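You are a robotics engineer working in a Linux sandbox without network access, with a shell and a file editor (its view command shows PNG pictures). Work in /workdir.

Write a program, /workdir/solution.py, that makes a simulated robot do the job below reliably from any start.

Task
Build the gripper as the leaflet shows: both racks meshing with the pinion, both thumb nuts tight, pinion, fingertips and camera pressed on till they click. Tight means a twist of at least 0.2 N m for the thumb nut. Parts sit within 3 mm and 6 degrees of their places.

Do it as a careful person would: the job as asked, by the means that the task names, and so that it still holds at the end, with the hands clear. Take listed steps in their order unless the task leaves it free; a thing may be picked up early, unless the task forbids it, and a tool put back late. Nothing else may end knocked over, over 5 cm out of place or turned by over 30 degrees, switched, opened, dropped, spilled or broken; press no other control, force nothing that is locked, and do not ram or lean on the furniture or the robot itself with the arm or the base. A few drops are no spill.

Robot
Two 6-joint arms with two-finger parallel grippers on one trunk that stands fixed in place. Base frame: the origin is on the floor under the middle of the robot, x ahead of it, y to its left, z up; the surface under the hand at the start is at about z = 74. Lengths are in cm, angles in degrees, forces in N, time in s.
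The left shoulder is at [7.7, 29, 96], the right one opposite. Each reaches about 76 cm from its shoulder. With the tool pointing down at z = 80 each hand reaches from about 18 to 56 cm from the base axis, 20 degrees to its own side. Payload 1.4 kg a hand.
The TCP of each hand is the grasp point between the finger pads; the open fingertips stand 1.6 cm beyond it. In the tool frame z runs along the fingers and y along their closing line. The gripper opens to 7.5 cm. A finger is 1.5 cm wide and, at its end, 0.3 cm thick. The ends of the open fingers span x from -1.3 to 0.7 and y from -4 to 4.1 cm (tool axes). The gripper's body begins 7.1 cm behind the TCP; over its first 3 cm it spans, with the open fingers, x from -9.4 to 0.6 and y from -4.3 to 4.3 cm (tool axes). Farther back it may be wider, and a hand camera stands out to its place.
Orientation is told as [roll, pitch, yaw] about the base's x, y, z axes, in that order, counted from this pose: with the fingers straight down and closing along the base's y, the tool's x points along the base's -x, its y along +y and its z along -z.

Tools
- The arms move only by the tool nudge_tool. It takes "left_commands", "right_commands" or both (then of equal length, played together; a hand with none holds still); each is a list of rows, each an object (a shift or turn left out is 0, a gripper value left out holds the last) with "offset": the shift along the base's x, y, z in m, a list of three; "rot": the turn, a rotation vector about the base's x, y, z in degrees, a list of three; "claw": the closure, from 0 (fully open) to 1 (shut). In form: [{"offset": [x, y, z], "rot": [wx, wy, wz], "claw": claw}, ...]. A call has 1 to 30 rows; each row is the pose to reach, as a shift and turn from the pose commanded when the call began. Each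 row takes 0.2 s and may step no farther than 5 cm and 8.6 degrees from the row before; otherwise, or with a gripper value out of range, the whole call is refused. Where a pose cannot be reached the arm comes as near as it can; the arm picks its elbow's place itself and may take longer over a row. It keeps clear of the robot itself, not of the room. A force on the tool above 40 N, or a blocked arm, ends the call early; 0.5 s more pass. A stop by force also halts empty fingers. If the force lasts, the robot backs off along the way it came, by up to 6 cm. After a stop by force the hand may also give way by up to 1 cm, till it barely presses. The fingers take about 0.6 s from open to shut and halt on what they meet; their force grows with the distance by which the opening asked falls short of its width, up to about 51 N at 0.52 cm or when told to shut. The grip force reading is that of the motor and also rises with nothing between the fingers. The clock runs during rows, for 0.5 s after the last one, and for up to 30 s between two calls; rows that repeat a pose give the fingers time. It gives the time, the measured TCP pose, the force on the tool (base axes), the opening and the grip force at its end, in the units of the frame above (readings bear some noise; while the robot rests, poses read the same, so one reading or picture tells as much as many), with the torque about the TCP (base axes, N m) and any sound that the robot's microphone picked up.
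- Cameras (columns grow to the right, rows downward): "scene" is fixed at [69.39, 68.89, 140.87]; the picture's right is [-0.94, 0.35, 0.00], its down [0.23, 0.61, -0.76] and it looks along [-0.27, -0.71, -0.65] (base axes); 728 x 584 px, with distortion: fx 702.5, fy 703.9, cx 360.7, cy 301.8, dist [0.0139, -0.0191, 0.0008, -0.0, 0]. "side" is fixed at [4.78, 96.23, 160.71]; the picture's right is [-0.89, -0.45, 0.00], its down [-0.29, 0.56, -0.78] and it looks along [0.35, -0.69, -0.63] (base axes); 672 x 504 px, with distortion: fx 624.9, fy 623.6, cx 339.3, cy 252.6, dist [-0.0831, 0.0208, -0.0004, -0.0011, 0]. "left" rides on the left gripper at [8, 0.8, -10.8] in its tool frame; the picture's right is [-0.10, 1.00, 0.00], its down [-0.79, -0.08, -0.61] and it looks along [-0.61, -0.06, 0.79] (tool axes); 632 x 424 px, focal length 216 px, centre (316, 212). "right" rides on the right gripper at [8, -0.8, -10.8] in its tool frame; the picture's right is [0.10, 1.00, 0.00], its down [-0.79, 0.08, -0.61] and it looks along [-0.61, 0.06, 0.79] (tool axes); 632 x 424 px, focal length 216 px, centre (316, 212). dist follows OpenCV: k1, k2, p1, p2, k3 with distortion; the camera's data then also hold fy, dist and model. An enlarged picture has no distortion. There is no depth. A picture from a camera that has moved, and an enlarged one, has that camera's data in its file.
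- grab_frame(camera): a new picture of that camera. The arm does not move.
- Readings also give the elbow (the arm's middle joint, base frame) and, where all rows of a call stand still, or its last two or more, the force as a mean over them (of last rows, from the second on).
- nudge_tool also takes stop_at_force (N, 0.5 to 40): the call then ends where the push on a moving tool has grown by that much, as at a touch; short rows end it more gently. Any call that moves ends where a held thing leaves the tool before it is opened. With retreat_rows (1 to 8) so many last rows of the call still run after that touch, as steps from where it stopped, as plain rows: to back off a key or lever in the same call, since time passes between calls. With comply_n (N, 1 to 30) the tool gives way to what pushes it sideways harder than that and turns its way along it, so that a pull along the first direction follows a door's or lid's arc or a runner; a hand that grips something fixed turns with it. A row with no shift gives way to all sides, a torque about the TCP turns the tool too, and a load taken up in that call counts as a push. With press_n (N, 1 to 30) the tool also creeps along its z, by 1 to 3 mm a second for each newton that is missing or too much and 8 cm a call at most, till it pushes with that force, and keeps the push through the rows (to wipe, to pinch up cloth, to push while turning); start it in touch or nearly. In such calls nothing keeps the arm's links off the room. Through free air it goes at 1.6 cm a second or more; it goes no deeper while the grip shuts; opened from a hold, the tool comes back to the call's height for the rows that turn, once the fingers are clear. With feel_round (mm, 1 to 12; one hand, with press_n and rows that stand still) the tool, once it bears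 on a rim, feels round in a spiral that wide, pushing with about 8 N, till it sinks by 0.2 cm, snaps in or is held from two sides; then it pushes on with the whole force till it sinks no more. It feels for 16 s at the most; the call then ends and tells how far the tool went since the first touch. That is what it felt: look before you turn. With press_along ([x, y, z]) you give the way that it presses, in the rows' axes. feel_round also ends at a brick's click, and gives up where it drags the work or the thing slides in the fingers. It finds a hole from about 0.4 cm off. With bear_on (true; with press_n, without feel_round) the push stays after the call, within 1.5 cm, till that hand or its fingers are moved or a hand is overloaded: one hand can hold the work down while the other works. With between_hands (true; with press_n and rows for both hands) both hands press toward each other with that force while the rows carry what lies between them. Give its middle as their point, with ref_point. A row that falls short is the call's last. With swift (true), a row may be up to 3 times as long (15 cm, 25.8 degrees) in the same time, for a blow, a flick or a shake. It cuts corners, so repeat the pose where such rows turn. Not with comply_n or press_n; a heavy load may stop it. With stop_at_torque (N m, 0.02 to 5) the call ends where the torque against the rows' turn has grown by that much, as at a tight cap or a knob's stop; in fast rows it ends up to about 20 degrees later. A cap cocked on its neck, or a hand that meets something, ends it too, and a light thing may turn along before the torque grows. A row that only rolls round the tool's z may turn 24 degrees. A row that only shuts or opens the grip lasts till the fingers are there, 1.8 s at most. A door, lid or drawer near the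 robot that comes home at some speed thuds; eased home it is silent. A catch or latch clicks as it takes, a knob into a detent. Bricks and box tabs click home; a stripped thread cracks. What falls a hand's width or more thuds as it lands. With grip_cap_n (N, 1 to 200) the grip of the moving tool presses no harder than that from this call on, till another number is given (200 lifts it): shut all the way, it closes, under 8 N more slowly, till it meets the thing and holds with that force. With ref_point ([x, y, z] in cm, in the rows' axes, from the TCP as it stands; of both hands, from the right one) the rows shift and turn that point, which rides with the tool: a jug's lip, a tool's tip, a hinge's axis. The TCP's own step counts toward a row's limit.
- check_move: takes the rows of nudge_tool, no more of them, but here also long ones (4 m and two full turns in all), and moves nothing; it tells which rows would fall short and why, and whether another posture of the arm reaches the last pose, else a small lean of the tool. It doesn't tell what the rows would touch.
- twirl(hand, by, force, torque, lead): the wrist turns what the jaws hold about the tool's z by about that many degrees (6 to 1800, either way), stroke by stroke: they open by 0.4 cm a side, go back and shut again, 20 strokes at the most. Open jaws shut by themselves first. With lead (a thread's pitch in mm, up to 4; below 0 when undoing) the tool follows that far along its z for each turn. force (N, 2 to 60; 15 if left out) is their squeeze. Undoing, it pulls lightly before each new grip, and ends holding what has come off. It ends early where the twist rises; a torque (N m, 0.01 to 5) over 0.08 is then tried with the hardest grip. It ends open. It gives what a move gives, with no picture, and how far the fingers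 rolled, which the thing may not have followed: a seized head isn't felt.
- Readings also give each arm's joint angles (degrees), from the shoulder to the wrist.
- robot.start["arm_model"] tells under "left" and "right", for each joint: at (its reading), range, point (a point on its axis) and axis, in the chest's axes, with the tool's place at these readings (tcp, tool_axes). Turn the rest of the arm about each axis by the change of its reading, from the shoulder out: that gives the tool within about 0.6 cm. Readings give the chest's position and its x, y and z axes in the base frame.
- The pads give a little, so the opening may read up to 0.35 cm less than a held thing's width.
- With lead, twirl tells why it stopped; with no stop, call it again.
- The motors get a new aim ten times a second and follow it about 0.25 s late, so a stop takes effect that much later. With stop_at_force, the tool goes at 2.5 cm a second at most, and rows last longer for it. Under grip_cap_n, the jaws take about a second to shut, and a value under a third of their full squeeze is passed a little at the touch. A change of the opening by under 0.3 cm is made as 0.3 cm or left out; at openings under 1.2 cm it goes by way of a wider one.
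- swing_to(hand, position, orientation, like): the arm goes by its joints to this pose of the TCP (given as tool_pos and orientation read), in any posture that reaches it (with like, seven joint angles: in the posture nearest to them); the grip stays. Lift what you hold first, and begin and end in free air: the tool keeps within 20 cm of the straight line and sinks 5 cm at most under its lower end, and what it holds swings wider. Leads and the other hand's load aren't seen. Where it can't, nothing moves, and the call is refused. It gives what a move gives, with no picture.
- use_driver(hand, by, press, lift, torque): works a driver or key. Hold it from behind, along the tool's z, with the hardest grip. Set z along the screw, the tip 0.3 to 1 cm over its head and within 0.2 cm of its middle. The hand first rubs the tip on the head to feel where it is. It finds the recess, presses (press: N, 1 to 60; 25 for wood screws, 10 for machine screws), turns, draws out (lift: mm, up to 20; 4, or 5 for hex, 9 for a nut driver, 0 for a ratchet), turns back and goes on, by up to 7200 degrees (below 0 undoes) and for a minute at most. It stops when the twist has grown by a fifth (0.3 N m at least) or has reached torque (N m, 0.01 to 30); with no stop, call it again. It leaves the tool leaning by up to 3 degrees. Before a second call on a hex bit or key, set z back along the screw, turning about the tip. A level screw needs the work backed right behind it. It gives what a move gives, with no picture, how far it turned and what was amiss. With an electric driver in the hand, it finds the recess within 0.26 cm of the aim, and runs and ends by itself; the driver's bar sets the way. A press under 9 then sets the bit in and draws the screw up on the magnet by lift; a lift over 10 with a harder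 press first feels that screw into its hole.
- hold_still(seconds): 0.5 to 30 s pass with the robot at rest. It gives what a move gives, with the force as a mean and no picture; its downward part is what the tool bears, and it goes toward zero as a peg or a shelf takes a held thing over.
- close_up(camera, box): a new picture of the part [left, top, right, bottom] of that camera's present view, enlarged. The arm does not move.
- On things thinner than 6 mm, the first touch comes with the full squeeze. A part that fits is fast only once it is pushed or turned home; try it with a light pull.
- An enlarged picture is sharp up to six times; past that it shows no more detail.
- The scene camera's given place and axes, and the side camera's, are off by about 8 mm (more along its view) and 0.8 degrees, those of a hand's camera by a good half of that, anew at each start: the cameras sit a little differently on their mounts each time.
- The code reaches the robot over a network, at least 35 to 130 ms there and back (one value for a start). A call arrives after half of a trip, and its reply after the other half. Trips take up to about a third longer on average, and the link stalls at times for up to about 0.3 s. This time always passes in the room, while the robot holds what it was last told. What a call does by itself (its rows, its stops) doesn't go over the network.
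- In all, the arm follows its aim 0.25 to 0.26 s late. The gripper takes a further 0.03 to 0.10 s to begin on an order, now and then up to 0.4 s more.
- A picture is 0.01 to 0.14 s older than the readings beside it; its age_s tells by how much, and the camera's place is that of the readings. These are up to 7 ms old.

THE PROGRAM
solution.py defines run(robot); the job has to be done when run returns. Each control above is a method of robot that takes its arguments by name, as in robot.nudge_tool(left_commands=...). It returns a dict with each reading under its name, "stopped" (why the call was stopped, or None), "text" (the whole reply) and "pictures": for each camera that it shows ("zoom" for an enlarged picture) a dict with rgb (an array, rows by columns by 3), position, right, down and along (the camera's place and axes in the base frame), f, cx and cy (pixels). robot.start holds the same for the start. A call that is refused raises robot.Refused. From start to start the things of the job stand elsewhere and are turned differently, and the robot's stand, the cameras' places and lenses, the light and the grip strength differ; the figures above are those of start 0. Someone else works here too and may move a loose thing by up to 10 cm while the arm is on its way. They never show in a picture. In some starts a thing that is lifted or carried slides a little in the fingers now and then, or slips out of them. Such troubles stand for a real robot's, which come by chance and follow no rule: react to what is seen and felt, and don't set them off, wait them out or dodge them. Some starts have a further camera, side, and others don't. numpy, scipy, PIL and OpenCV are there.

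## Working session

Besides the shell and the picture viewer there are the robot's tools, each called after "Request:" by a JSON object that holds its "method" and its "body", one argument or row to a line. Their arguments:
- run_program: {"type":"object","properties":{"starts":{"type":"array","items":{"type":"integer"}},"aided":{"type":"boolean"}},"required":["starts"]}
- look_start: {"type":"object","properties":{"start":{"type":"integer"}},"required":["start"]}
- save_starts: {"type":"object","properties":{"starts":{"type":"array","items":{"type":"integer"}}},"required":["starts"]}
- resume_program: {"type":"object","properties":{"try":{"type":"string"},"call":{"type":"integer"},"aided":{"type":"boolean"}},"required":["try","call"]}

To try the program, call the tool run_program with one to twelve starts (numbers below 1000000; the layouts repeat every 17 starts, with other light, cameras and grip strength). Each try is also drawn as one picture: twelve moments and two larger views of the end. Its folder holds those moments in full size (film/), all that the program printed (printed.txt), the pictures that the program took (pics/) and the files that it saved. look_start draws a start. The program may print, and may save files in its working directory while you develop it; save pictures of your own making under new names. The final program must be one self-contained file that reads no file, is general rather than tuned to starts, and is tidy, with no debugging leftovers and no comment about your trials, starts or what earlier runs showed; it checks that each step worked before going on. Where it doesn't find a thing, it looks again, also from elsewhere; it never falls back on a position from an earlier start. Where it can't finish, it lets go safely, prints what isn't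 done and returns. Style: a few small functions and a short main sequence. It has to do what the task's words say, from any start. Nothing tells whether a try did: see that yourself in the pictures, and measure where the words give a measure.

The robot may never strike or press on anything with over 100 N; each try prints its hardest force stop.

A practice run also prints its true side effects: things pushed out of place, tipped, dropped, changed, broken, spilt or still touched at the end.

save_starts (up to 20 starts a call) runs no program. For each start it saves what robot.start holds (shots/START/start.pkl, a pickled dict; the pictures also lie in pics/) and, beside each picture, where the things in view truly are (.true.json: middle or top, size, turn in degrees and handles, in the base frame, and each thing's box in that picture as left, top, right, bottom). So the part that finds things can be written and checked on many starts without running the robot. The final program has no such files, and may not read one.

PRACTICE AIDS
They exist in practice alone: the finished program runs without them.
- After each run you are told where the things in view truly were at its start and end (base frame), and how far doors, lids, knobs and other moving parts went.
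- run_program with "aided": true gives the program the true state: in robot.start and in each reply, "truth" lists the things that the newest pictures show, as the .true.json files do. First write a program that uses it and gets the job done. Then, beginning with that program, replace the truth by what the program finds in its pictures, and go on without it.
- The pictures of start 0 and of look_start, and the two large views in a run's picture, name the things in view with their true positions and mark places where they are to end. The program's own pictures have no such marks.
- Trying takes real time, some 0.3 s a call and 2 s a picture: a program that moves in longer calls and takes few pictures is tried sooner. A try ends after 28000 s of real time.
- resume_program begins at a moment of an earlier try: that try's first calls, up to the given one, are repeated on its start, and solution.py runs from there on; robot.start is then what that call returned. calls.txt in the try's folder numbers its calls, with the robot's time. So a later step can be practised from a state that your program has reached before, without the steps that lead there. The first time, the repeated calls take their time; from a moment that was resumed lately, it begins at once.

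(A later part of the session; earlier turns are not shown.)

```bash
cd /workdir && ls . src dev && wc -l src/*.py dev/*.py
```

```text
.:
build.py
data
dev
leaflet.png
m.png
pics
runs
shots
solution.py
src
start0

dev:
__pycache__
a1.py
a2.py
a3.py
a4.py
a5.py
a6.py
bundle.py
cal.py
cal2.py
cal3.py
dims.json
hook.py
jaw.json
jawfit.py
kin.py
main.py
models.py
plot.py
show.py
t_plan.py
topview.py
vis.py

src:
a_geo.py
b_vis.py
c_arm.py
d_world.py
e_find.py
f_plan.py
g_job.py
   259 src/a_geo.py
   141 src/b_vis.py
   241 src/c_arm.py
   101 src/d_world.py
    52 src/e_find.py
   132 src/f_plan.py
   216 src/g_job.py
    14 dev/a1.py
    10 dev/a2.py
    12 dev/a3.py
     8 dev/a4.py
    20 dev/a5.py
    14 dev/a6.py
    50 dev/bundle.py
    18 dev/cal.py
    24 dev/cal2.py
    14 dev/cal3.py
   137 dev/hook.py
    30 dev/jawfit.py
    68 dev/kin.py
  1154 dev/main.py
    78 dev/models.py
    20 dev/plot.py
    11 dev/show.py
    11 dev/t_plan.py
    13 dev/topview.py
   127 dev/vis.py
  2975 total
```

```bash
cd /workdir && cat src/a_geo.py src/b_vis.py
```

```text
"""Builds the gripper of the leaflet from the parts that lie on the table.

The hand cameras fit edge models of the parts, first to find them, then to line the held part up
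with its seat. Lengths are in cm and angles in radians; poses are 4 x 4 matrices.
"""
from itertools import product

import cv2
import numpy as np
from scipy.optimize import least_squares
from scipy.spatial import ConvexHull
from scipy.spatial.transform import Rotation

X, Y, Z = np.eye(3)
DEG = np.pi / 180
TABLE = 74.0


class Trouble(Exception):
    """A step did not work out."""


# ---------------------------------------------------------------- poses

def unit(v):
    return v / (np.linalg.norm(v, axis=-1, keepdims=True) + 1e-12)


def pose(at=(0, 0, 0), turn=(0, 0, 0)):
    """The pose with this position and rotation vector (or rotation matrix)."""
    turn = np.asarray(turn, float)
    T = np.eye(4)
    T[:3, :3] = turn if turn.ndim == 2 else cv2.Rodrigues(turn)[0]
    T[:3, 3] = at
    return T


def spin(degrees, axis=Z):
    return pose(turn=degrees * DEG * axis)


def inv(T):
    return pose(-T[:3, :3].T @ T[:3, 3], T[:3, :3].T)


def apply(T, points):
    return points @ T[:3, :3].T + T[:3, 3]


def rotvec(R):
    return Rotation.from_matrix(R[:3, :3]).as_rotvec()


def change(A, B):
    """Shift and turn from pose A to pose B, in A's axes."""
    D = inv(A) @ B
    return np.r_[D[:3, 3], rotvec(D)]


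def error(A, B):
    """Shift and turn from pose A to pose B, in the base axes."""
    return np.r_[B[:3, 3] - A[:3, 3], rotvec(B[:3, :3] @ A[:3, :3].T)]


def raised(T, height):
    return pose(height * Z) @ T


def level(T):
    """The pose turned by the least angle that brings its steepest axis upright."""
    k = np.abs(T[2, :3]).argmax()
    axis = T[:3, k] * np.sign(T[2, k])
    return pose(T[:3, 3], spin(np.arccos(min(axis[2], 1)) / DEG, unit(np.cross(axis, Z)))[:3, :3] @ T[:3, :3])


def turned(axis, angle, v):
    """Vectors v turned about one axis, each by its own angle."""
    c, s = np.cos(angle)[..., None], np.sin(angle)[..., None]
    return v * c + np.cross(axis, v) * s + axis * (v @ axis)[..., None] * (1 - c)


def angle_about(axis, a, b):
    return np.arctan2(np.cross(a, b) @ axis, (a * b).sum(-1) - (a @ axis) * (b @ axis))


# ---------------------------------------------------------------- shapes of the parts

def rect(x0, x1, y0, y1):
    return np.array([[x0, y0], [x1, y0], [x1, y1], [x0, y1]], float)


def ring(r, n, x=0, y=0):
    a = np.arange(n) * 2 * np.pi / n
    return np.c_[x + r * np.cos(a), y + r * np.sin(a)]


class Shape:
    """A thing as convex solids and as points along its edges.

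    A row of `points` holds the centre of the edge's rounding, the edge's direction, the normals of
    its two faces, the rounding's radius, and whether the edge shows only as an outline.
    """

    def __init__(self, step=0.08):
        self.step, self.points, self.solids, self.planes = step, np.zeros((0, 14)), [], []

    def edge(self, a, b, n1, n2, round_=0, outline=False):
        a, b, n1, n2 = (np.array(v, float) for v in (a, b, n1, n2))
        length = np.linalg.norm(b - a)
        spare = 0 if outline else min(round_ + 0.03, length / 4)
        n = max(1, round((length - 2 * spare) / self.step))
        along = spare + (length - 2 * spare) * (np.arange(n)[:, None] + 0.5) / n
        centres = a + unit(b - a) * along - round_ * (n1 + n2) / (1 + n1 @ n2)
        rest = np.tile(np.r_[unit(b - a), n1, n2, round_, outline], (n, 1))
        self.points = np.vstack([self.points, np.c_[centres, rest]])
        return self

    def rim(self, corners, z, up=1, side=1, round_=0, closed=True):
        """A level polygon of edges; `up` -1 on an underside, `side` -1 round a hole."""
        for a, b in zip(corners if closed else corners[:-1], np.roll(corners, -1, 0)):
            self.edge([*a, z], [*b, z], up * Z, side * unit(np.cross([*(b - a), 0], Z)), round_)
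        return self

    def circle(self, r, z, x=0, y=0, up=1, side=1, round_=0):
        n = max(16, round(2 * np.pi * r / self.step))
        out, top = np.c_[ring(1, n), np.zeros(n)], np.tile(up * Z, (n, 1))
        centres = [x, y, z] + out * r - round_ * (top + side * out)
        rows = np.c_[centres, np.cross(Z, out), top, side * out, np.full(n, round_), np.zeros(n)]
        self.points = np.vstack([self.points, rows])
        return self

    def uprights(self, corners, z0, z1, round_=0, outline=False):
        normals = unit(np.cross(np.c_[np.roll(corners, -1, 0) - corners, np.zeros(len(corners))], Z))
        for p, n1, n2 in zip(corners, np.roll(normals, 1, 0), normals):
            self.edge([*p, z0], [*p, z1], n1, n2, round_, outline)
        return self

    def prism(self, corners, z0, z1):
        return self.hull([[*p, z] for z in (z0, z1) for p in corners])

    def box(self, x0, x1, y0, y1, z0, z1, round_=0, foot=False):
        corners = rect(x0, x1, y0, y1)
        self.rim(corners, z1, round_=round_).uprights(corners, z0, z1, round_)
        cut = 0.6 * round_ * (round_ > 0.07)
        self.hull([[x - dx * np.sign(x - corners[:, 0].mean()), y - dy * np.sign(y - corners[:, 1].mean()), z]
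                   for x, y in corners for dx, dy, z in ((0, cut, z0), (cut, 0, z0), (0, cut, z1 - cut), (cut, 0, z1 - cut), (cut, cut, z1))])
        return self.rim(corners, z0, -1, round_=round_) if foot else self

    def rod(self, r, z0, z1, x=0):
        return self.uprights(rect(x - r, x + r, -r, r), z0, z1, r, True).prism(ring(r, 12, x), z0, z1)

    def hull(self, vertices):
        self.solids.append(np.array(vertices, float))
        self.planes.append(np.unique(ConvexHull(vertices).equations.round(5), axis=0))
        self.vertices = np.vstack(self.solids)
        self.middle = (self.vertices.min(0) + self.vertices.max(0)) / 2
        self.radius = np.linalg.norm(self.vertices - self.middle, axis=1).max()
        return self

    def distance(self, points):
        """Roughly how far outside the shape these points lie."""
        return np.min([(points @ planes[:, :3].T + planes[:, 3]).max(-1) for planes in self.planes], 0)


def body_shape():
    s = Shape(0.12).box(-6.6, 6.6, -2.9, 2.9, 0, 3.14)
    s.rim(rect(-1.06, 3.06, -1.05, 1.05), 3.14, side=-1).rim(rect(-3.65, 4.42, -2.41, -1.34), 3.14, side=-1)
    s.rim(np.array([[3.65, 2.41], [-4.42, 2.41], [-4.42, 1.34], [3.2, 1.34]]), 3.14, side=-1, closed=False)
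    for x in (-5.2, 5.2):
        s.rod(0.295, 3.14, 7.4, x).circle(0.2, 7.5, x)
    return s.box(-1.39, 1.39, -4.8, -2.8, 0, 1.72).box(-0.59, 0.59, -4.2, -3.66, 1.72, 2.82, 0.03)


def servo_shape():
    s = Shape().box(-1, 3, -1, 1, 0, 3.75, 0.06, True).box(-1.7, 3.7, -0.9, 0.9, 2.8, 3.05, 0.03, True)
    for x, y in product((-1.4, 3.41), (-0.5, 0.5)):
        s.circle(0.205, 3.05, x, y)
    return s.rod(0.66, 3.75, 3.9).circle(0.66, 3.9).rod(0.29, 3.9, 4.33).circle(0.22, 4.4)


def pinion_shape():
    s = Shape(0.06)
    for k, side in product(range(16), (1, -1)):
        flank = np.array([[1.02, -0.158 * side, 0], [1.35, -0.054 * side, 0]])[::side]
        s.rim(apply(spin(22.5 * k), flank)[:, :2], 1.0, closed=False)
    return s.prism(ring(1.35, 16), 0, 1.0).rod(0.38, 1.0, 1.7).circle(0.285, 1.79)


def bearing_shape():
    s = Shape(0.06).rod(1.1, 0.04, 0.64).circle(1.1, 0.64).circle(1.1, 0.04, up=-1)
    return s.circle(0.922, 0.68).circle(0.568, 0.68)


def rack_shape():
    s = Shape().box(-3.2, 3.2, -0.486, 0.486, 0, 2.69, 0.04, True)
    s.box(1.22, 2.36, -0.405, 0.405, 2.6, 4.81, 0.06)
    for x, side in product(-3.007 + 0.4712 * np.arange(11), (1, -1)):
        s.rim(np.array([[x + 0.16 * side, 0.486], [x + 0.042 * side, 0.83]])[::side], 2.69, closed=False)
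    return s.prism(rect(-3.15, 1.85, 0.4, 0.8), 1.83, 2.69)


def spacer_shape():
    s = Shape(0.05).rod(0.7, 0, 2.3).circle(0.7, 2.3, round_=0.03).circle(0.7, 0, up=-1, round_=0.03)
    return s.circle(0.33, 2.24, side=-1).circle(0.33, 0.06, up=-1, side=-1)


def cover_shape():
    s = Shape(0.12).box(-6.6, 6.6, -2.9, 2.9, 0, 0.65, foot=True).circle(1.18, 0.65, side=-1)
    for k in (1, -1):
        s.circle(0.36, 0.65, k * 5.2, side=-1).rim(k * rect(-3.85, -0.55, 1.37, 2.35), 0.65, side=-1)
    return s


def nut_shape():
    s = Shape(0.06).rod(1.25, 0.49, 1.2).circle(1.25, 1.2).circle(1.25, 0.49, up=-1)
    return s.circle(1.15, 1.3).circle(0.32, 1.3, side=-1).prism(ring(0.8, 12), 0, 1.3)


def finger_shape():
    s = Shape().box(-0.95, 0.95, -0.75, 2.76, 0, 1.6, 0.02, True)
    s.rim(rect(-0.635, 0.635, -0.435, 0.435), 1.6, side=-1)
    return s.box(-0.645, 0.645, 0.99, 2.76, 1.5, 3.97, 0.06).box(-0.4, 0.4, 1.085, 2.66, 3.9, 6.0, 0.06)


def tip_shape():
    s = Shape(0.05).box(-0.74, 0.74, -1.14, 1.14, 0, 2.05, foot=True)
    s.rim(rect(-0.44, 0.44, -0.84, 0.84), 0, -1, -1)
    return s.box(-0.74, 0.74, -1.13, 1.13, 1.9, 2.5, 0.15)


def camera_shape():
    s = Shape(0.06).box(-1.1, 1.1, -0.8, 0.8, 0, 2.6, 0.02, True)
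    s.rim(rect(-0.633, 0.633, -0.33, 0.33), 0, -1, -1)
    return s.rod(0.59, 2.6, 3.18).circle(0.59, 3.22, round_=0.04)


def jaws_shape(gap):
    """The robot's two fingers in the tool frame."""
    s = Shape(0.1)
    for k in (1, -1):
        def line(xs, thickness=(0, 0, 0)):
            return [np.array([x, k * (gap / 2 + t), z]) for x, t, z in zip(xs, thickness, (1.53, -1.19, -4.3))]
        front, back = line((0.61, 0.66, 0.66)), line((-0.59, -2.57, -4.33))
        outer = line((0.66, 0.64, 0.64), (0.26, 0.76, 2.03))
        for i in (0, 1):
            s.edge(*back[i:i + 2], -k * Y, [-0.8, 0, 0.6]).edge(*front[i:i + 2], -k * Y, X, outline=True)
            s.edge(*outer[i:i + 2], X, unit(np.array([-0.1, k, 0.4])))
            s.hull(front[i:i + 2] + outer[i:i + 2] + back[i:i + 2] + [back[i] + k * 0.25 * Y, back[i + 1] + k * 0.5 * Y])
        s.edge(front[0], back[0], -k * Y, Z).edge(front[0], outer[0], X, Z)
        s.prism(rect(-9.4, 0.7, *sorted((k * gap / 2, k * (gap / 2 + 2.6)))), -7.1, -4.3)
    return s.prism(rect(-9.4, 1.0, -6, 6), -10, -6.4)


SHAPES = dict(body=body_shape(), servo=servo_shape(), pinion=pinion_shape(), bearing=bearing_shape(),
              rack=rack_shape(), spacer=spacer_shape(), cover=cover_shape(), nut=nut_shape(),
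              finger=finger_shape(), tip=tip_shape(), camera=camera_shape())
STANDS = dict(bearing=(1.2, Shape().rod(1.7, -1.2, -0.75).rod(0.6, -0.75, 0).rod(0.35, 0, 0.5)),
              cover=(1.4, Shape().box(-5.4, 5.4, -3.6, 3.6, -1.4, -0.9).box(-4, -2.8, -3.5, 3.5, -0.9, 0)
                     .box(2.8, 4, -3.5, 3.5, -0.9, 0)))
# ---------------------------------------------------------------- fitting shapes to pictures

class Picture:
    """A camera's picture, with the camera's pose in the base frame."""

    def __init__(self, data, camera=None):
        self.rgb = data["rgb"]
        self.f, self.centre = data["f"], np.array([data["cx"], data["cy"]]) - 0.5
        self.size = np.array(self.rgb.shape[1::-1])
        axes = Rotation.from_matrix(np.array([data["right"], data["down"], data["along"]]).T)
        self.camera = pose(data["position"], axes.as_matrix()) if camera is None else camera
        self.smooth = cv2.GaussianBlur(self.rgb.astype(np.float32), (0, 0), 0.8)
        self.blockers, self.maps = [], {}

    def pixels(self, points):
        local = apply(inv(self.camera), points)
        return local[..., :2] / np.maximum(local[..., 2:], 0.1) * self.f + self.centre

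    def on_plane(self, uv, z):
        """Where the rays through these pixels meet the level plane at height z."""
        uv = np.asarray(uv, float)
        rays = np.concatenate([(uv - self.centre) / self.f, np.ones_like(uv[..., :1])], -1) @ self.camera[:3, :3].T
        return self.camera[:3, 3] + rays * (z - self.camera[2, 3]) / np.minimum(rays[..., 2:], -1e-3)

    def hides(self, points, blockers):
        """Which points lie behind one of the (shape, pose, margin) blockers."""
        hidden = np.zeros(len(points), bool)
        for shape, T, margin in blockers:
            start = apply(inv(T), points)
            ray = apply(inv(T), self.camera[:3, 3]) - start
            for planes in shape.planes:
                rate = planes[:, :3] @ ray.T
                t = (margin - planes[:, 3:] - planes[:, :3] @ start.T) / np.where(rate == 0, 1e-9, rate)
                hidden |= np.where(rate < 0, t, 0).max(0) < np.where(rate >= 0, t, 1).min(0)
        return hidden

    def edges(self, shape, T, blockers=(), every=1):
        """The shape's edge points that are in sight: in the base frame, as pixels, and their normals there."""
        E = shape.points[::every]
        centre, along, n1, n2 = E[:, :3], E[:, 3:6], E[:, 6:9], E[:, 9:12]
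        view = unit(apply(inv(T), self.camera[:3, 3]) - centre)
        front1, front2 = (n1 * view).sum(1) > 0, (n2 * view).sum(1) > 0
        grazing = unit(np.cross(along, view))
        grazing *= np.sign((grazing * (n1 + n2)).sum(1))[:, None]
        points = apply(T, centre + E[:, 12:13] * np.where((front1 ^ front2)[:, None], grazing, unit(n1 + n2)))
        uv = self.pixels(points)
        seen = ((front1 ^ front2) | (front1 & front2 & (E[:, 13] == 0))) & ((uv > 3) & (uv < self.size - 4)).all(1)
        seen[seen] = ~self.hides(points[seen], [(shape, T, -0.025), *self.blockers, *blockers])
        points, uv = points[seen], uv[seen]
        d = unit(self.pixels(points + 0.01 * along[seen] @ T[:3, :3].T) - uv)
        return points, uv, np.c_[d[:, 1], -d[:, 0]]

    def steps(self, uv, normals, reach):
        """How far along each normal the likeliest colour step lies, and how much it counts."""
        s = np.arange(-int(reach) - 3, int(reach) + 4.0)
        grid = uv[:, None] + s[:, None] * normals[:, None]
        across = np.c_[-normals[:, 1], normals[:, 0]][:, None]
        profile = sum(cv2.remap(self.smooth, (grid + k * across).astype(np.float32), None, cv2.INTER_LINEAR,
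                                borderMode=cv2.BORDER_REPLICATE) for k in (-1.5, 0, 1.5)) / 3
        slope = np.linalg.norm(profile[:, 2:] - profile[:, :-2], axis=2) / 2
        slope *= np.sqrt(130 / (profile[:, 1:-1].mean((1, 2))[:, None] + 30))
        s, a, b, c = s[2:-2], slope[:, :-2], slope[:, 1:-1], slope[:, 2:]
        merit = np.where((b >= a) & (b > c) & (b > 1.5), b / (b + 6), 0) * np.exp(-0.5 * (s / (0.6 * reach)) ** 2)
        best = np.arange(len(uv)), merit.argmax(1)
        a, b, c = a[best], b[best], c[best]
        fraction = np.clip(0.5 * (a - c) / np.minimum(a - 2 * b + c, -1e-6), -0.5, 0.5)
        return s[best[1]] + fraction, np.where(merit[best] > 0, b / (b + 6), 0)

    def fit(self, shapes, T, spread, reaches=(12, 8, 5, 3, 2, 2), blockers=(), prior=None, axes=None):
        """Refines the pose T of a rigid group of (shape, pose in the group); gives it with a score from 0 to 1.

        `spread` tells how far it may shift and turn from the prior, along the group's or the given axes.
        """
        prior = T if prior is None else prior
        frame = np.kron(np.eye(2), np.eye(3) if axes is None else axes[:3, :3].T @ T[:3, :3])
        stiffness = frame.T @ np.diag(1 / np.square(spread)) @ frame
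        for reach in reaches:
            placed = [(shape, T @ at, 0.02) for shape, at in shapes]
            found = [self.edges(shape, at, [*blockers, *placed[:i], *placed[i + 1:]], 1 + (reach > 6))
                     for i, (shape, at, _) in enumerate(placed)]
            points, uv, normals = (np.vstack(column) for column in zip(*found))
            if len(points) < 12:
                return T, 0.0
            offset, weight = self.steps(uv, normals, reach)
            local = apply(inv(self.camera), points)
            g = normals * self.f / local[:, 2:]
            g = np.c_[g, -(g * local[:, :2]).sum(1) / local[:, 2]] @ self.camera[:3, :3].T @ T[:3, :3]
            J, x = np.c_[g, np.cross(apply(inv(T), points), g)], np.zeros(6)
            for width in (reach, 0.6 * reach, 0.4 * reach):
                w = weight / (1 + ((offset - J @ x) / width) ** 2) ** 2 / (1 + 0.3 * reach) ** 2
                x = np.linalg.solve(J.T @ (J * w[:, None]) + stiffness, J.T @ (w * offset) + stiffness @ change(T, prior))
            T = T @ pose(x[:3], x[3:])
        return T, float(np.mean(weight * (np.abs(offset - J @ x) < 1.3)))

    def edge_maps(self, scale):
        """How strongly the shrunken picture shows an edge, for each of twelve directions."""
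        if scale not in self.maps:
            small = cv2.resize(self.smooth, None, fx=1 / scale, fy=1 / scale, interpolation=cv2.INTER_AREA)
            small = cv2.GaussianBlur(small, (0, 0), 0.6)
            gain = np.sqrt(130 / (small.mean(2, keepdims=True) + 30))
            gx, gy = (cv2.Sobel(small, -1, k, 1 - k, scale=1 / 8) * gain for k in (1, 0))
            maps = []
            for c, s in ring(1, 24)[:12]:
                g = np.linalg.norm(gx * c + gy * s, axis=2) - 1.5 * np.linalg.norm(gy * c - gx * s, axis=2)
                maps.append(cv2.GaussianBlur((g.clip(0) / (g.clip(0) + 6)).astype(np.float32), (0, 0), 0.8))
            self.maps[scale] = np.array(maps)
        return self.maps[scale]

    def slide(self, shapes, T, reach, blockers=(), level_=False):
        """Shifts the group across the view (or along the table) by up to `reach` to where its edges match best."""
        placed = [(shape, T @ at, 0.02) for shape, at in shapes]
        found = [self.edges(shape, at, [*blockers, *placed[:i], *placed[i + 1:]], 2)
                 for i, (shape, at, _) in enumerate(placed)]
        points, uv, normals = (np.vstack(column) for column in zip(*found))
        if len(points) < 8:
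            return T, 0.0
        depth = apply(inv(self.camera), points)[:, 2].mean()
        scale = int(np.clip(np.ptp(uv, axis=0).max() / 45, 2, 6))
        r = int(reach * self.f / depth / scale) + 1
        maps = np.pad(self.edge_maps(scale), ((0, 0), (r + 1, r + 1), (r + 1, r + 1)))
        k = np.round(np.arctan2(normals[:, 1], normals[:, 0]) * 12 / np.pi).astype(int) % 12
        u, v = np.round((uv + 0.5) / scale + 0.5).astype(int).T
        match = np.lib.stride_tricks.sliding_window_view(maps, (2 * r + 1, 2 * r + 1), (1, 2))[k, v, u].mean(0)
        moved = (np.array(np.unravel_index(match.argmax(), match.shape))[::-1] - r) * scale
        middle = points.mean(0)
        if level_:
            shift = self.on_plane(self.pixels(middle) + moved, middle[2]) - middle
        else:
            shift = self.camera[:3, :2] @ moved * depth / self.f
        return pose(shift) @ T, float(match.max())

    def silhouette(self, shape, T):
        mask = np.zeros(self.size[::-1], np.uint8)
        for solid in shape.solids:
            outline = cv2.convexHull(self.pixels(apply(T, solid)).clip(-5000, 5000).round().astype(np.int32))
            cv2.fillConvexPoly(mask, outline, 1)
        return mask > 0


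def alone(name):
    return [(SHAPES[name], np.eye(4))]
```

```bash
cd /workdir && cat src/c_arm.py src/d_world.py
```

```text
# ---------------------------------------------------------------- the arms

JOINTS = [0, 1, 3, 4, 5, 6]
DOWN = spin(180, Y)
FRICTION = np.array([0.3, 1.2, 0.7, 0.6, 0.72, 0.65]) * DEG
LEAST_STEP = np.array([0.25, 0.65, 0.35, 0.45, 0.22, 0.3]) * DEG
KICK, KICK_YIELD = np.array([0.5, 2.8, 1.2, 1.05, 0.7, 0.7]) * DEG, np.array([0.35, 0.5, 0.35, 0.4, 0.33, 0.33])
STIFFNESS = np.array([80, 80, 80, 40, 10, 10]) * 100.0
OPEN = 7.5


def tool_pose(at, yaw=0, lean=0):
    """Fingers down at this point; the hand then leans toward its camera's side by `lean` degrees."""
    return pose(at) @ spin(yaw) @ spin(-lean, Y) @ DOWN


class Arm:
    """One arm with its hand and camera. Joint angles are the motors' readings; poses are true ones."""

    def __init__(self, robot, side):
        self.robot, self.side = robot, side
        model, chest = robot.start["arm_model"][side], np.round(robot.start["chest position"], 1)
        self.home, self.limits = np.radians(model["at"])[JOINTS], np.radians(model["range"])[JOINTS]
        self.pivots, self.axes = np.array(model["point"])[JOINTS] + chest, unit(np.array(model["axis"])[JOINTS])
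        self.home_tool = pose(model["tcp"] + chest, Rotation.from_matrix(np.array(model["tool_axes"]).T).as_matrix())
        self.bias, self.sounds = np.zeros(6), ""
        self.read(robot.start)
        self.lens = Picture(robot.start["pictures"][side])
        self.mount = inv(self.chain(self.q)[0]) @ self.lens.camera
        self.aim, self.opening = self.chain(self.q)[0], OPEN

    def chain(self, q):
        """The tool's pose and its Jacobian for these angles of the links."""
        T, axes, pivots = np.eye(4), [], []
        for axis, pivot, angle in zip(self.axes, self.pivots, q - self.home):
            axes.append(T[:3, :3] @ axis)
            pivots.append(apply(T, pivot))
            R = cv2.Rodrigues(axis * angle)[0]
            T = T @ pose(pivot - R @ pivot, R)
        T = T @ self.home_tool
        return T, np.c_[np.cross(axes, T[:3, 3] - pivots), axes].T

    def tool(self, q=None):
        return self.chain((self.q if q is None else q) + self.bias)[0]

    def jacobian(self):
        return self.chain(self.q + self.bias)[1]

    def angles(self, T):
        """Joint angles for a stack of tool poses, in closed form; nan where the arm is too short."""
        (a0, n, _, _, a4, a5), (p0, p1, p2, p3, p4, p5) = self.axes, self.pivots
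        wrist0 = p4 + a4 * ((p5 - p4) @ a4)
        R = T[..., :3, :3] @ self.home_tool[:3, :3].T
        wrist = R @ (wrist0 - self.home_tool[:3, 3]) + T[..., :3, 3]
        d0 = angle_about(a0, wrist0 - p0, wrist - p0)
        roll_axis = turned(a0, -d0, R @ a5)
        yaw_axis = unit(np.cross(n, roll_axis)) * np.sign(np.cross(n, a5) @ a4)
        pitch = angle_about(n, a4, yaw_axis)
        d4 = angle_about(a4, a5, turned(n, -pitch, roll_axis))
        d5 = -angle_about(a5, a4, (turned(a0, d0, yaw_axis)[..., None, :] @ R)[..., 0, :])
        reach = p0 + turned(a0, -d0, wrist - p0) - turned(n, pitch, wrist0 - p3) - p1
        upper, fore = p2 - p1, p3 - p2
        cosine = ((reach ** 2).sum(-1) - upper @ upper - fore @ fore) / 2 / np.sqrt((upper @ upper) * (fore @ fore))
        d2 = np.arccos(np.where(np.abs(cosine) < 1, cosine, np.nan)) - angle_about(n, upper, fore)
        d1 = angle_about(n, upper + turned(n, d2, fore), reach)
        q = self.home + np.stack([d0, d1, d2, pitch - d1 - d2, d4, d5], -1) - self.bias
        return (q + np.pi) % (2 * np.pi) - np.pi

    def room(self, q):
        """The least angle that the joints have left before their ends, in degrees."""
        low = np.maximum(self.limits[:, 0], np.array([-90, -90, 20, -90, 15, -180]) * DEG)
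        return np.nan_to_num(np.minimum(q - low, self.limits[:, 1] - q).min(-1) / DEG, nan=-99)

    def solve(self, T):
        q = self.angles(T)
        if self.room(q) < -3:
            raise Trouble(f"the {self.side} arm cannot reach")
        F, J = self.chain(q + self.bias)
        return (q + np.linalg.solve(J, error(F, T))).clip(*(self.limits + [0.3 * DEG, -0.3 * DEG]).T)

    def read(self, reply):
        """Takes the readings over; the tool's pose makes the coarsely given joint angles finer."""
        q = np.radians(reply[self.side + "_joint angles"])[JOINTS]
        turn = Rotation.from_euler("xyz", reply[self.side + "_orientation"], degrees=True).as_matrix()
        self.reading = pose(reply[self.side + "_tool_pos"], turn) @ DOWN
        F, J = self.chain(q)
        weights = np.array([0.1, 0.1, 0.1, 1, 1, 1])
        self.q = q + np.linalg.lstsq(np.vstack([J * weights[:, None], np.eye(6)]),
                                     np.r_[error(F, self.reading) * weights, np.zeros(6)], rcond=None)[0]
        self.gap, self.reply = reply[self.side + "_finger_gap"], reply
        self.sounds += str(reply.get("heard", ""))

    def rows(self, path, pace=1.0):
        """The motors' aims along a path of joint angles, with as many in between as the step limits ask."""
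        aims, last = [], self.aim
        for q in path:
            step = error(last, self.chain(q)[0])
            n = int(max(np.linalg.norm(step[:3]) / 4.5, np.linalg.norm(step[3:]) / (8 * DEG)) / pace) + 1
            aims += [pose(last[:3, 3] + step[:3] * k / n, pose(turn=step[3:] * k / n)[:3, :3] @ last[:3, :3])
                     for k in range(1, n + 1)]
            last = aims[-1]
        return aims

    def commands(self, aims):
        steps = [error(self.aim, aim) for aim in aims]
        return {self.side + "_commands": [dict(offset=(s[:3] / 100).tolist(), rot=(s[3:] / DEG).tolist(),
                                               claw=float(np.clip(1 - self.opening / OPEN, 0, 1))) for s in steps]}

    def play(self, path, pace=1.0, **options):
        aims = self.rows(path, pace)
        for k in range(0, len(aims), 30):
            reply = self.robot.nudge_tool(**self.commands(aims[k:k + 30]), **options)
            self.aim = aims[k:k + 30][-1]
            self.read(reply)
            if reply["stopped"] or "out of reach" in reply["text"]:
                self.aim = self.reading
                if "now the measured one" not in reply["text"]:
                    self.anchor()
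                raise Trouble(f"the {self.side} arm was stopped: {reply['stopped'] or 'out of reach'}")

    def rest(self):
        """Takes the strain off the joints."""
        self.play([self.q])

    def anchor(self):
        """Makes the motors' aim known again, in free air."""
        angles = Rotation.from_matrix((self.reading @ DOWN)[:3, :3]).as_euler("xyz", degrees=True)
        self.aim = self.reading
        self.read(self.robot.swing_to(hand=self.side, position=self.aim[:3, 3].tolist(), orientation=angles.tolist()))

    def open_to(self, gap, **options):
        self.opening = min(gap, OPEN)
        self.play([self.q] * 2, **options)

    def follow(self, path, pace=1.0, **options):
        """Goes along a path of joint angles, leading each joint by the lag that its friction causes."""
        path = np.array([self.q, *path])
        moves = np.diff(path, axis=0)
        total = np.abs(moves).sum(0)
        lead = FRICTION * np.clip(moves / (np.abs(moves).max(0) * 0.15 + 1e-9), -1, 1) * np.clip(total / (0.3 * DEG), 0, 1)
        self.play([path[0] + lead[0], *(path[1:] + lead), path[-1] + lead[-1], path[-1]], pace, **options)

    def round_about(self, start, point, degrees, step, sink=0.0):
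        """The joints' path that turns the hand from pose `start` about the upright line through a point."""
        return [self.solve(pose(point - sink * s * Z) @ spin(degrees * s) @ pose(-point) @ start)
                for s in np.linspace(0, 1, int(abs(degrees) / step) + 2)]

    def line(self, T, step=1.5):
        """Moves the tool straight to T."""
        start = self.tool()
        way = error(start, T)
        n = int(max(np.linalg.norm(way[:3]) / step, np.linalg.norm(way[3:]) / (6 * DEG))) + 1
        self.follow([self.solve(pose(start[:3, 3] + way[:3] * k / n, pose(turn=way[3:] * k / n)[:3, :3] @ start[:3, :3]))
                     for k in range(1, n + 1)])

    def settle(self, T, tolerance=(0.15, 0.15, 0.12)):
        """Works off what friction has left of the way to T, with the outer joints alone as it gets less."""
        for tries in range(5):
            miss = error(self.tool(), T)
            if np.all(np.abs(miss[:3]) < tolerance) and np.linalg.norm(miss[3:]) < 1.5 * DEG:
                return
            weights = np.array([1, 1, 1, 8, 8, 8])
            J, free = self.jacobian() * weights[:, None], np.ones(6, bool)
            while free.any():
                step = np.zeros(6)
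                step[free] = np.linalg.lstsq(J[:, free], miss * weights, rcond=None)[0]
                share = np.where(free, np.abs(step) / LEAST_STEP, 9)
                if share.min() > 0.75:
                    break
                free[share.argmin()] = False
            step = np.sign(step) * np.maximum(np.abs(step), LEAST_STEP) * free
            self.play([self.q + step + np.sign(step) * FRICTION] * 3 + [self.q + step])

    def pulse(self, step):
        """Turns joints by less than their friction lets them follow, with one short kick."""
        kick = np.sign(step) * (KICK + np.abs(step) / KICK_YIELD)
        self.play([self.q + np.where(np.abs(step) > 0.03 * DEG, kick, 0), self.q + step])

    def miss(self, part, target, round_):
        """What the shoulder (joint 1) and the wrist's joints lack to bring the held part to the target."""
        at = self.tool() @ part
        J = self.jacobian()
        J[:3] += np.cross(J[3:].T, at[:3, 3] - self.tool()[:3, 3]).T
        rows, joints = ([0, 1, 2], [1, 3, 4]) if round_ else ([0, 1, 2, 5], [1, 3, 4, 5])
        step = np.zeros(6)
        step[joints] = np.linalg.solve(J[np.ix_(rows, joints)], error(at, target)[rows])
        return step, error(at, target) - J[:, 1] * step[1]

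    def trim(self, part, target, round_, tolerance=0.035):
        """Sets the wrist so that the shoulder alone will bring the held part to the target."""
        for tries in range(12):
            step, miss = self.miss(part, target, round_)
            if np.abs(miss[:2]).max() < tolerance + 0.003 * tries and (round_ or abs(miss[5]) < 0.35 * DEG):
                break
            step[1] = 0
            self.pulse(step.clip(-0.8 * DEG, 0.8 * DEG))
        return tries

    def dip(self, depth):
        """Lowers the tool (or raises it) with the shoulder alone, so that the other joints stay stuck."""
        step = np.eye(6)[1] * -depth / self.jacobian()[2, 1]
        lead = np.sign(step) * FRICTION * 1.15
        self.play([self.q + lead + step * s for s in (0, 0.4, 0.7, 1, 1)] + [self.q + step])

    def load(self, point, force):
        """By how much the motors have to lead the joints to push straight down on a point with this force."""
        J = self.jacobian()
        lead = -force * (J[2] + np.cross(J[3:].T, point - self.tool()[:3, 3])[:, 2]) / STIFFNESS
        return lead + FRICTION * np.clip(lead / FRICTION, -1, 1) * [0, 1, 0.5, 0, 0, 0]

    def press(self, point, force):
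        lead = self.load(point, force)
        self.play([self.q + lead * s for s in (0.25, 0.5, 0.75, 1, 1, 1)])
        log("press", force, self.reply[self.side + "_wrist_force"], self.sounds)
        self.rest()

    def look(self, points=None, margin=0.5):
        """A picture of the hand camera: the whole view, or enlarged round these points."""
        self.lens.camera = self.tool() @ self.mount
        if points is None:
            data = self.robot.grab_frame(camera=self.side)["pictures"][self.side]
        else:
            uv, size = self.lens.pixels(points), self.lens.size
            depth = max(apply(inv(self.lens.camera), points)[:, 2].mean(), 5)
            half = size / 2 * np.clip(((np.ptp(uv, axis=0) + 2 * margin * self.lens.f / depth) / size).max(), 1 / 6, 0.99)
            middle = ((uv.min(0) + uv.max(0)) / 2).clip(half, size - half)
            box = np.r_[middle - half, middle + half].round().astype(int).tolist()
            data = self.robot.close_up(camera=self.side, box=box)["pictures"]["zoom"]
        picture = Picture(data, self.lens.camera)
        picture.blockers = [(jaws_shape(self.gap), self.tool(), 0.04)]
        return picture

    def find_mount(self):
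        """Finds from its view of the open fingers how the camera sits on the hand."""
        picture = self.look(apply(self.tool(), np.array([[0, -5.5, 1.5], [0, 5.5, 1.5], [0, -5.5, -3.5], [0, 5.5, -3.5]])), 1)
        picture.blockers, jaws = [], [(jaws_shape(self.gap), np.eye(4))]
        T = picture.slide(jaws, self.tool(), 1.3)[0]
        T, score = picture.fit(jaws, T, [0.5] * 3 + [0.007] * 3, (16, 12, 8, 5, 3, 2, 2), prior=self.tool())
        if score > 0.5:
            self.mount = inv(T) @ picture.camera
        return score > 0.5
# ---------------------------------------------------------------- what stands on the table

# The board that carries the arms, with the room that the robot keeps from it.
PLANK = Shape().prism(rect(-15, 17.6, -53, 53), 81.7, 93.3)


def hand_points(gap):
    """Points on the hand, its camera and its wrist in the tool frame, and the room that each needs."""
    points = []
    for z in (1.55, 1.0, 0.4, -0.3, -1.2, -2.2, -3.2, -4.3, -5.6, -7.1):
        back = np.interp(z, (-5.6, -4.3, -1.2, 1.55), (-9.4, -4.33, -2.57, -0.6))
        thick = np.interp(z, (-5.6, -4.3, -1.2, 1.55), (2.6, 2.0, 0.76, 0.28))
        for x, k in product(np.linspace(back, 0.66, int((0.66 - back) / (0.75 - 0.1 * z)) + 2), (1, -1)):
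            points += [(x, k * (gap / 2 + t), z) for t in (0, thick)]
    points += product(np.linspace(-9.4, 0.6, 8), np.linspace(-4.6, 4.6, 7), (-7.1,))
    points += [(-4.4 + x, y, z) for z in range(-9, -25, -2) for x, y in ring(4.8, 14)]
    down, along = np.array([-0.79, 0, -0.61]), np.array([-0.61, 0, 0.79])
    points += [[8, y, -10.8] + a * down + b * along for y, a, b in product((-2, -0.7, 0.7, 2), (-1.2, 0, 1.2), (0, -2.3))]
    points += [(x, 0, -12) for x in range(1, 8)]
    points = np.array(points)
    return points, np.clip(0.07 * (1.55 - points[:, 2]), 0, 0.6)


OPEN_HAND = hand_points(OPEN)[0]


def off_plank(T, margin=0.0):
    return PLANK.distance(apply(T, OPEN_HAND)).min() > margin


class Thing:
    """A part or a stand, with its pose in the base frame."""

    def __init__(self, name, T, shape=None):
        self.name, self.T, self.shape = name, T, shape or SHAPES[name]

    @property
    def middle(self):
        return apply(self.T, self.shape.middle)


class Table:
    """The loose parts, the body with the parts built in so far, and whatever else is in the way."""

    def __init__(self):
        self.loose, self.built = [], [("body", np.eye(4))]
        self.stands = []
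        self.body = None
        self.heights = np.zeros((100, 160), np.float32)

    def things(self, but=None):
        built = [Thing(name, self.body @ at) for name, at in self.built] if self.body is not None else []
        return [thing for thing in self.loose + self.stands + built if thing is not but]

    def assembly(self):
        return [(SHAPES[name], at) for name, at in self.built]

    def seat(self):
        """Where the next part of the leaflet goes, in the base frame."""
        _, parent, at = STEPS[len(self.built) - 1]
        return self.body @ self.built[parent][1] @ at

    def cell(self, points):
        return tuple(np.clip(np.round(points[..., k] + 80 * k).astype(int), 0, self.heights.shape[k] - 1) for k in (0, 1))

    def clearance(self, points, room, things):
        """How much more than the room they need the points keep from the table and from these things."""
        least = (points[:, 2] - room - TABLE - self.heights[self.cell(points)]).min() + 0.1
        for thing in things:
            near = np.linalg.norm(points - thing.middle, axis=1) < thing.shape.radius + 3
            if near.any():
                least = min(least, (thing.shape.distance(apply(inv(thing.T), points[near])) - room[near]).min())
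        return least

    def travel(self, arm, T, load=None):
        """Takes the hand to pose T, in an arc just high enough to clear all things. `load` is in the tool frame."""
        points, room = hand_points(arm.gap)
        if load is not None:
            extra = apply(load.T, load.shape.points[::6, :3])
            points, room = np.vstack([points, extra]), np.r_[room, np.zeros(len(extra))]
        things, goal = self.things(), arm.solve(T)
        needed = min(2.0, *(self.clearance(apply(end, points), room, things) - 0.3 for end in (arm.tool(), T)))
        up = np.sign(arm.jacobian()[2, 1]) * np.eye(6)[1]
        for lift in np.array([0, 3, 6, 10, 14, 19, 25]) * DEG:
            corners = np.array([arm.q, arm.q + lift * up, goal + lift * up, goal])
            corners[:, 1] = corners[:, 1].clip(*arm.limits[1] + [DEG, -DEG])
            path = [a + (b - a) * s for a, b in zip(corners, corners[1:]) if np.any(a != b)
                    for s in np.linspace(0, 1, int((np.abs(b - a) * [1.5, 1.5, 1, 1, 1, 0.6]).max() / (4.5 * DEG)) + 2)[1:]]
            tools = [arm.tool(q) for q in path]
            if all(self.clearance(apply(at, points), room, things) > needed and off_plank(at, -0.5) for at in tools):
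                break
        arm.follow(path)


def make_way(table, arms, worker):
    """Sends every arm but the worker to its own side, clear of the work."""
    for arm in arms:
        side = 1 if arm.side == "left" else -1
        away = tool_pose([20, side * 54, TABLE + 24], side * 60, 10)
        if arm is not worker and np.linalg.norm(arm.tool()[:3, 3] - away[:3, 3]) > 8:
            table.travel(arm, away)
```

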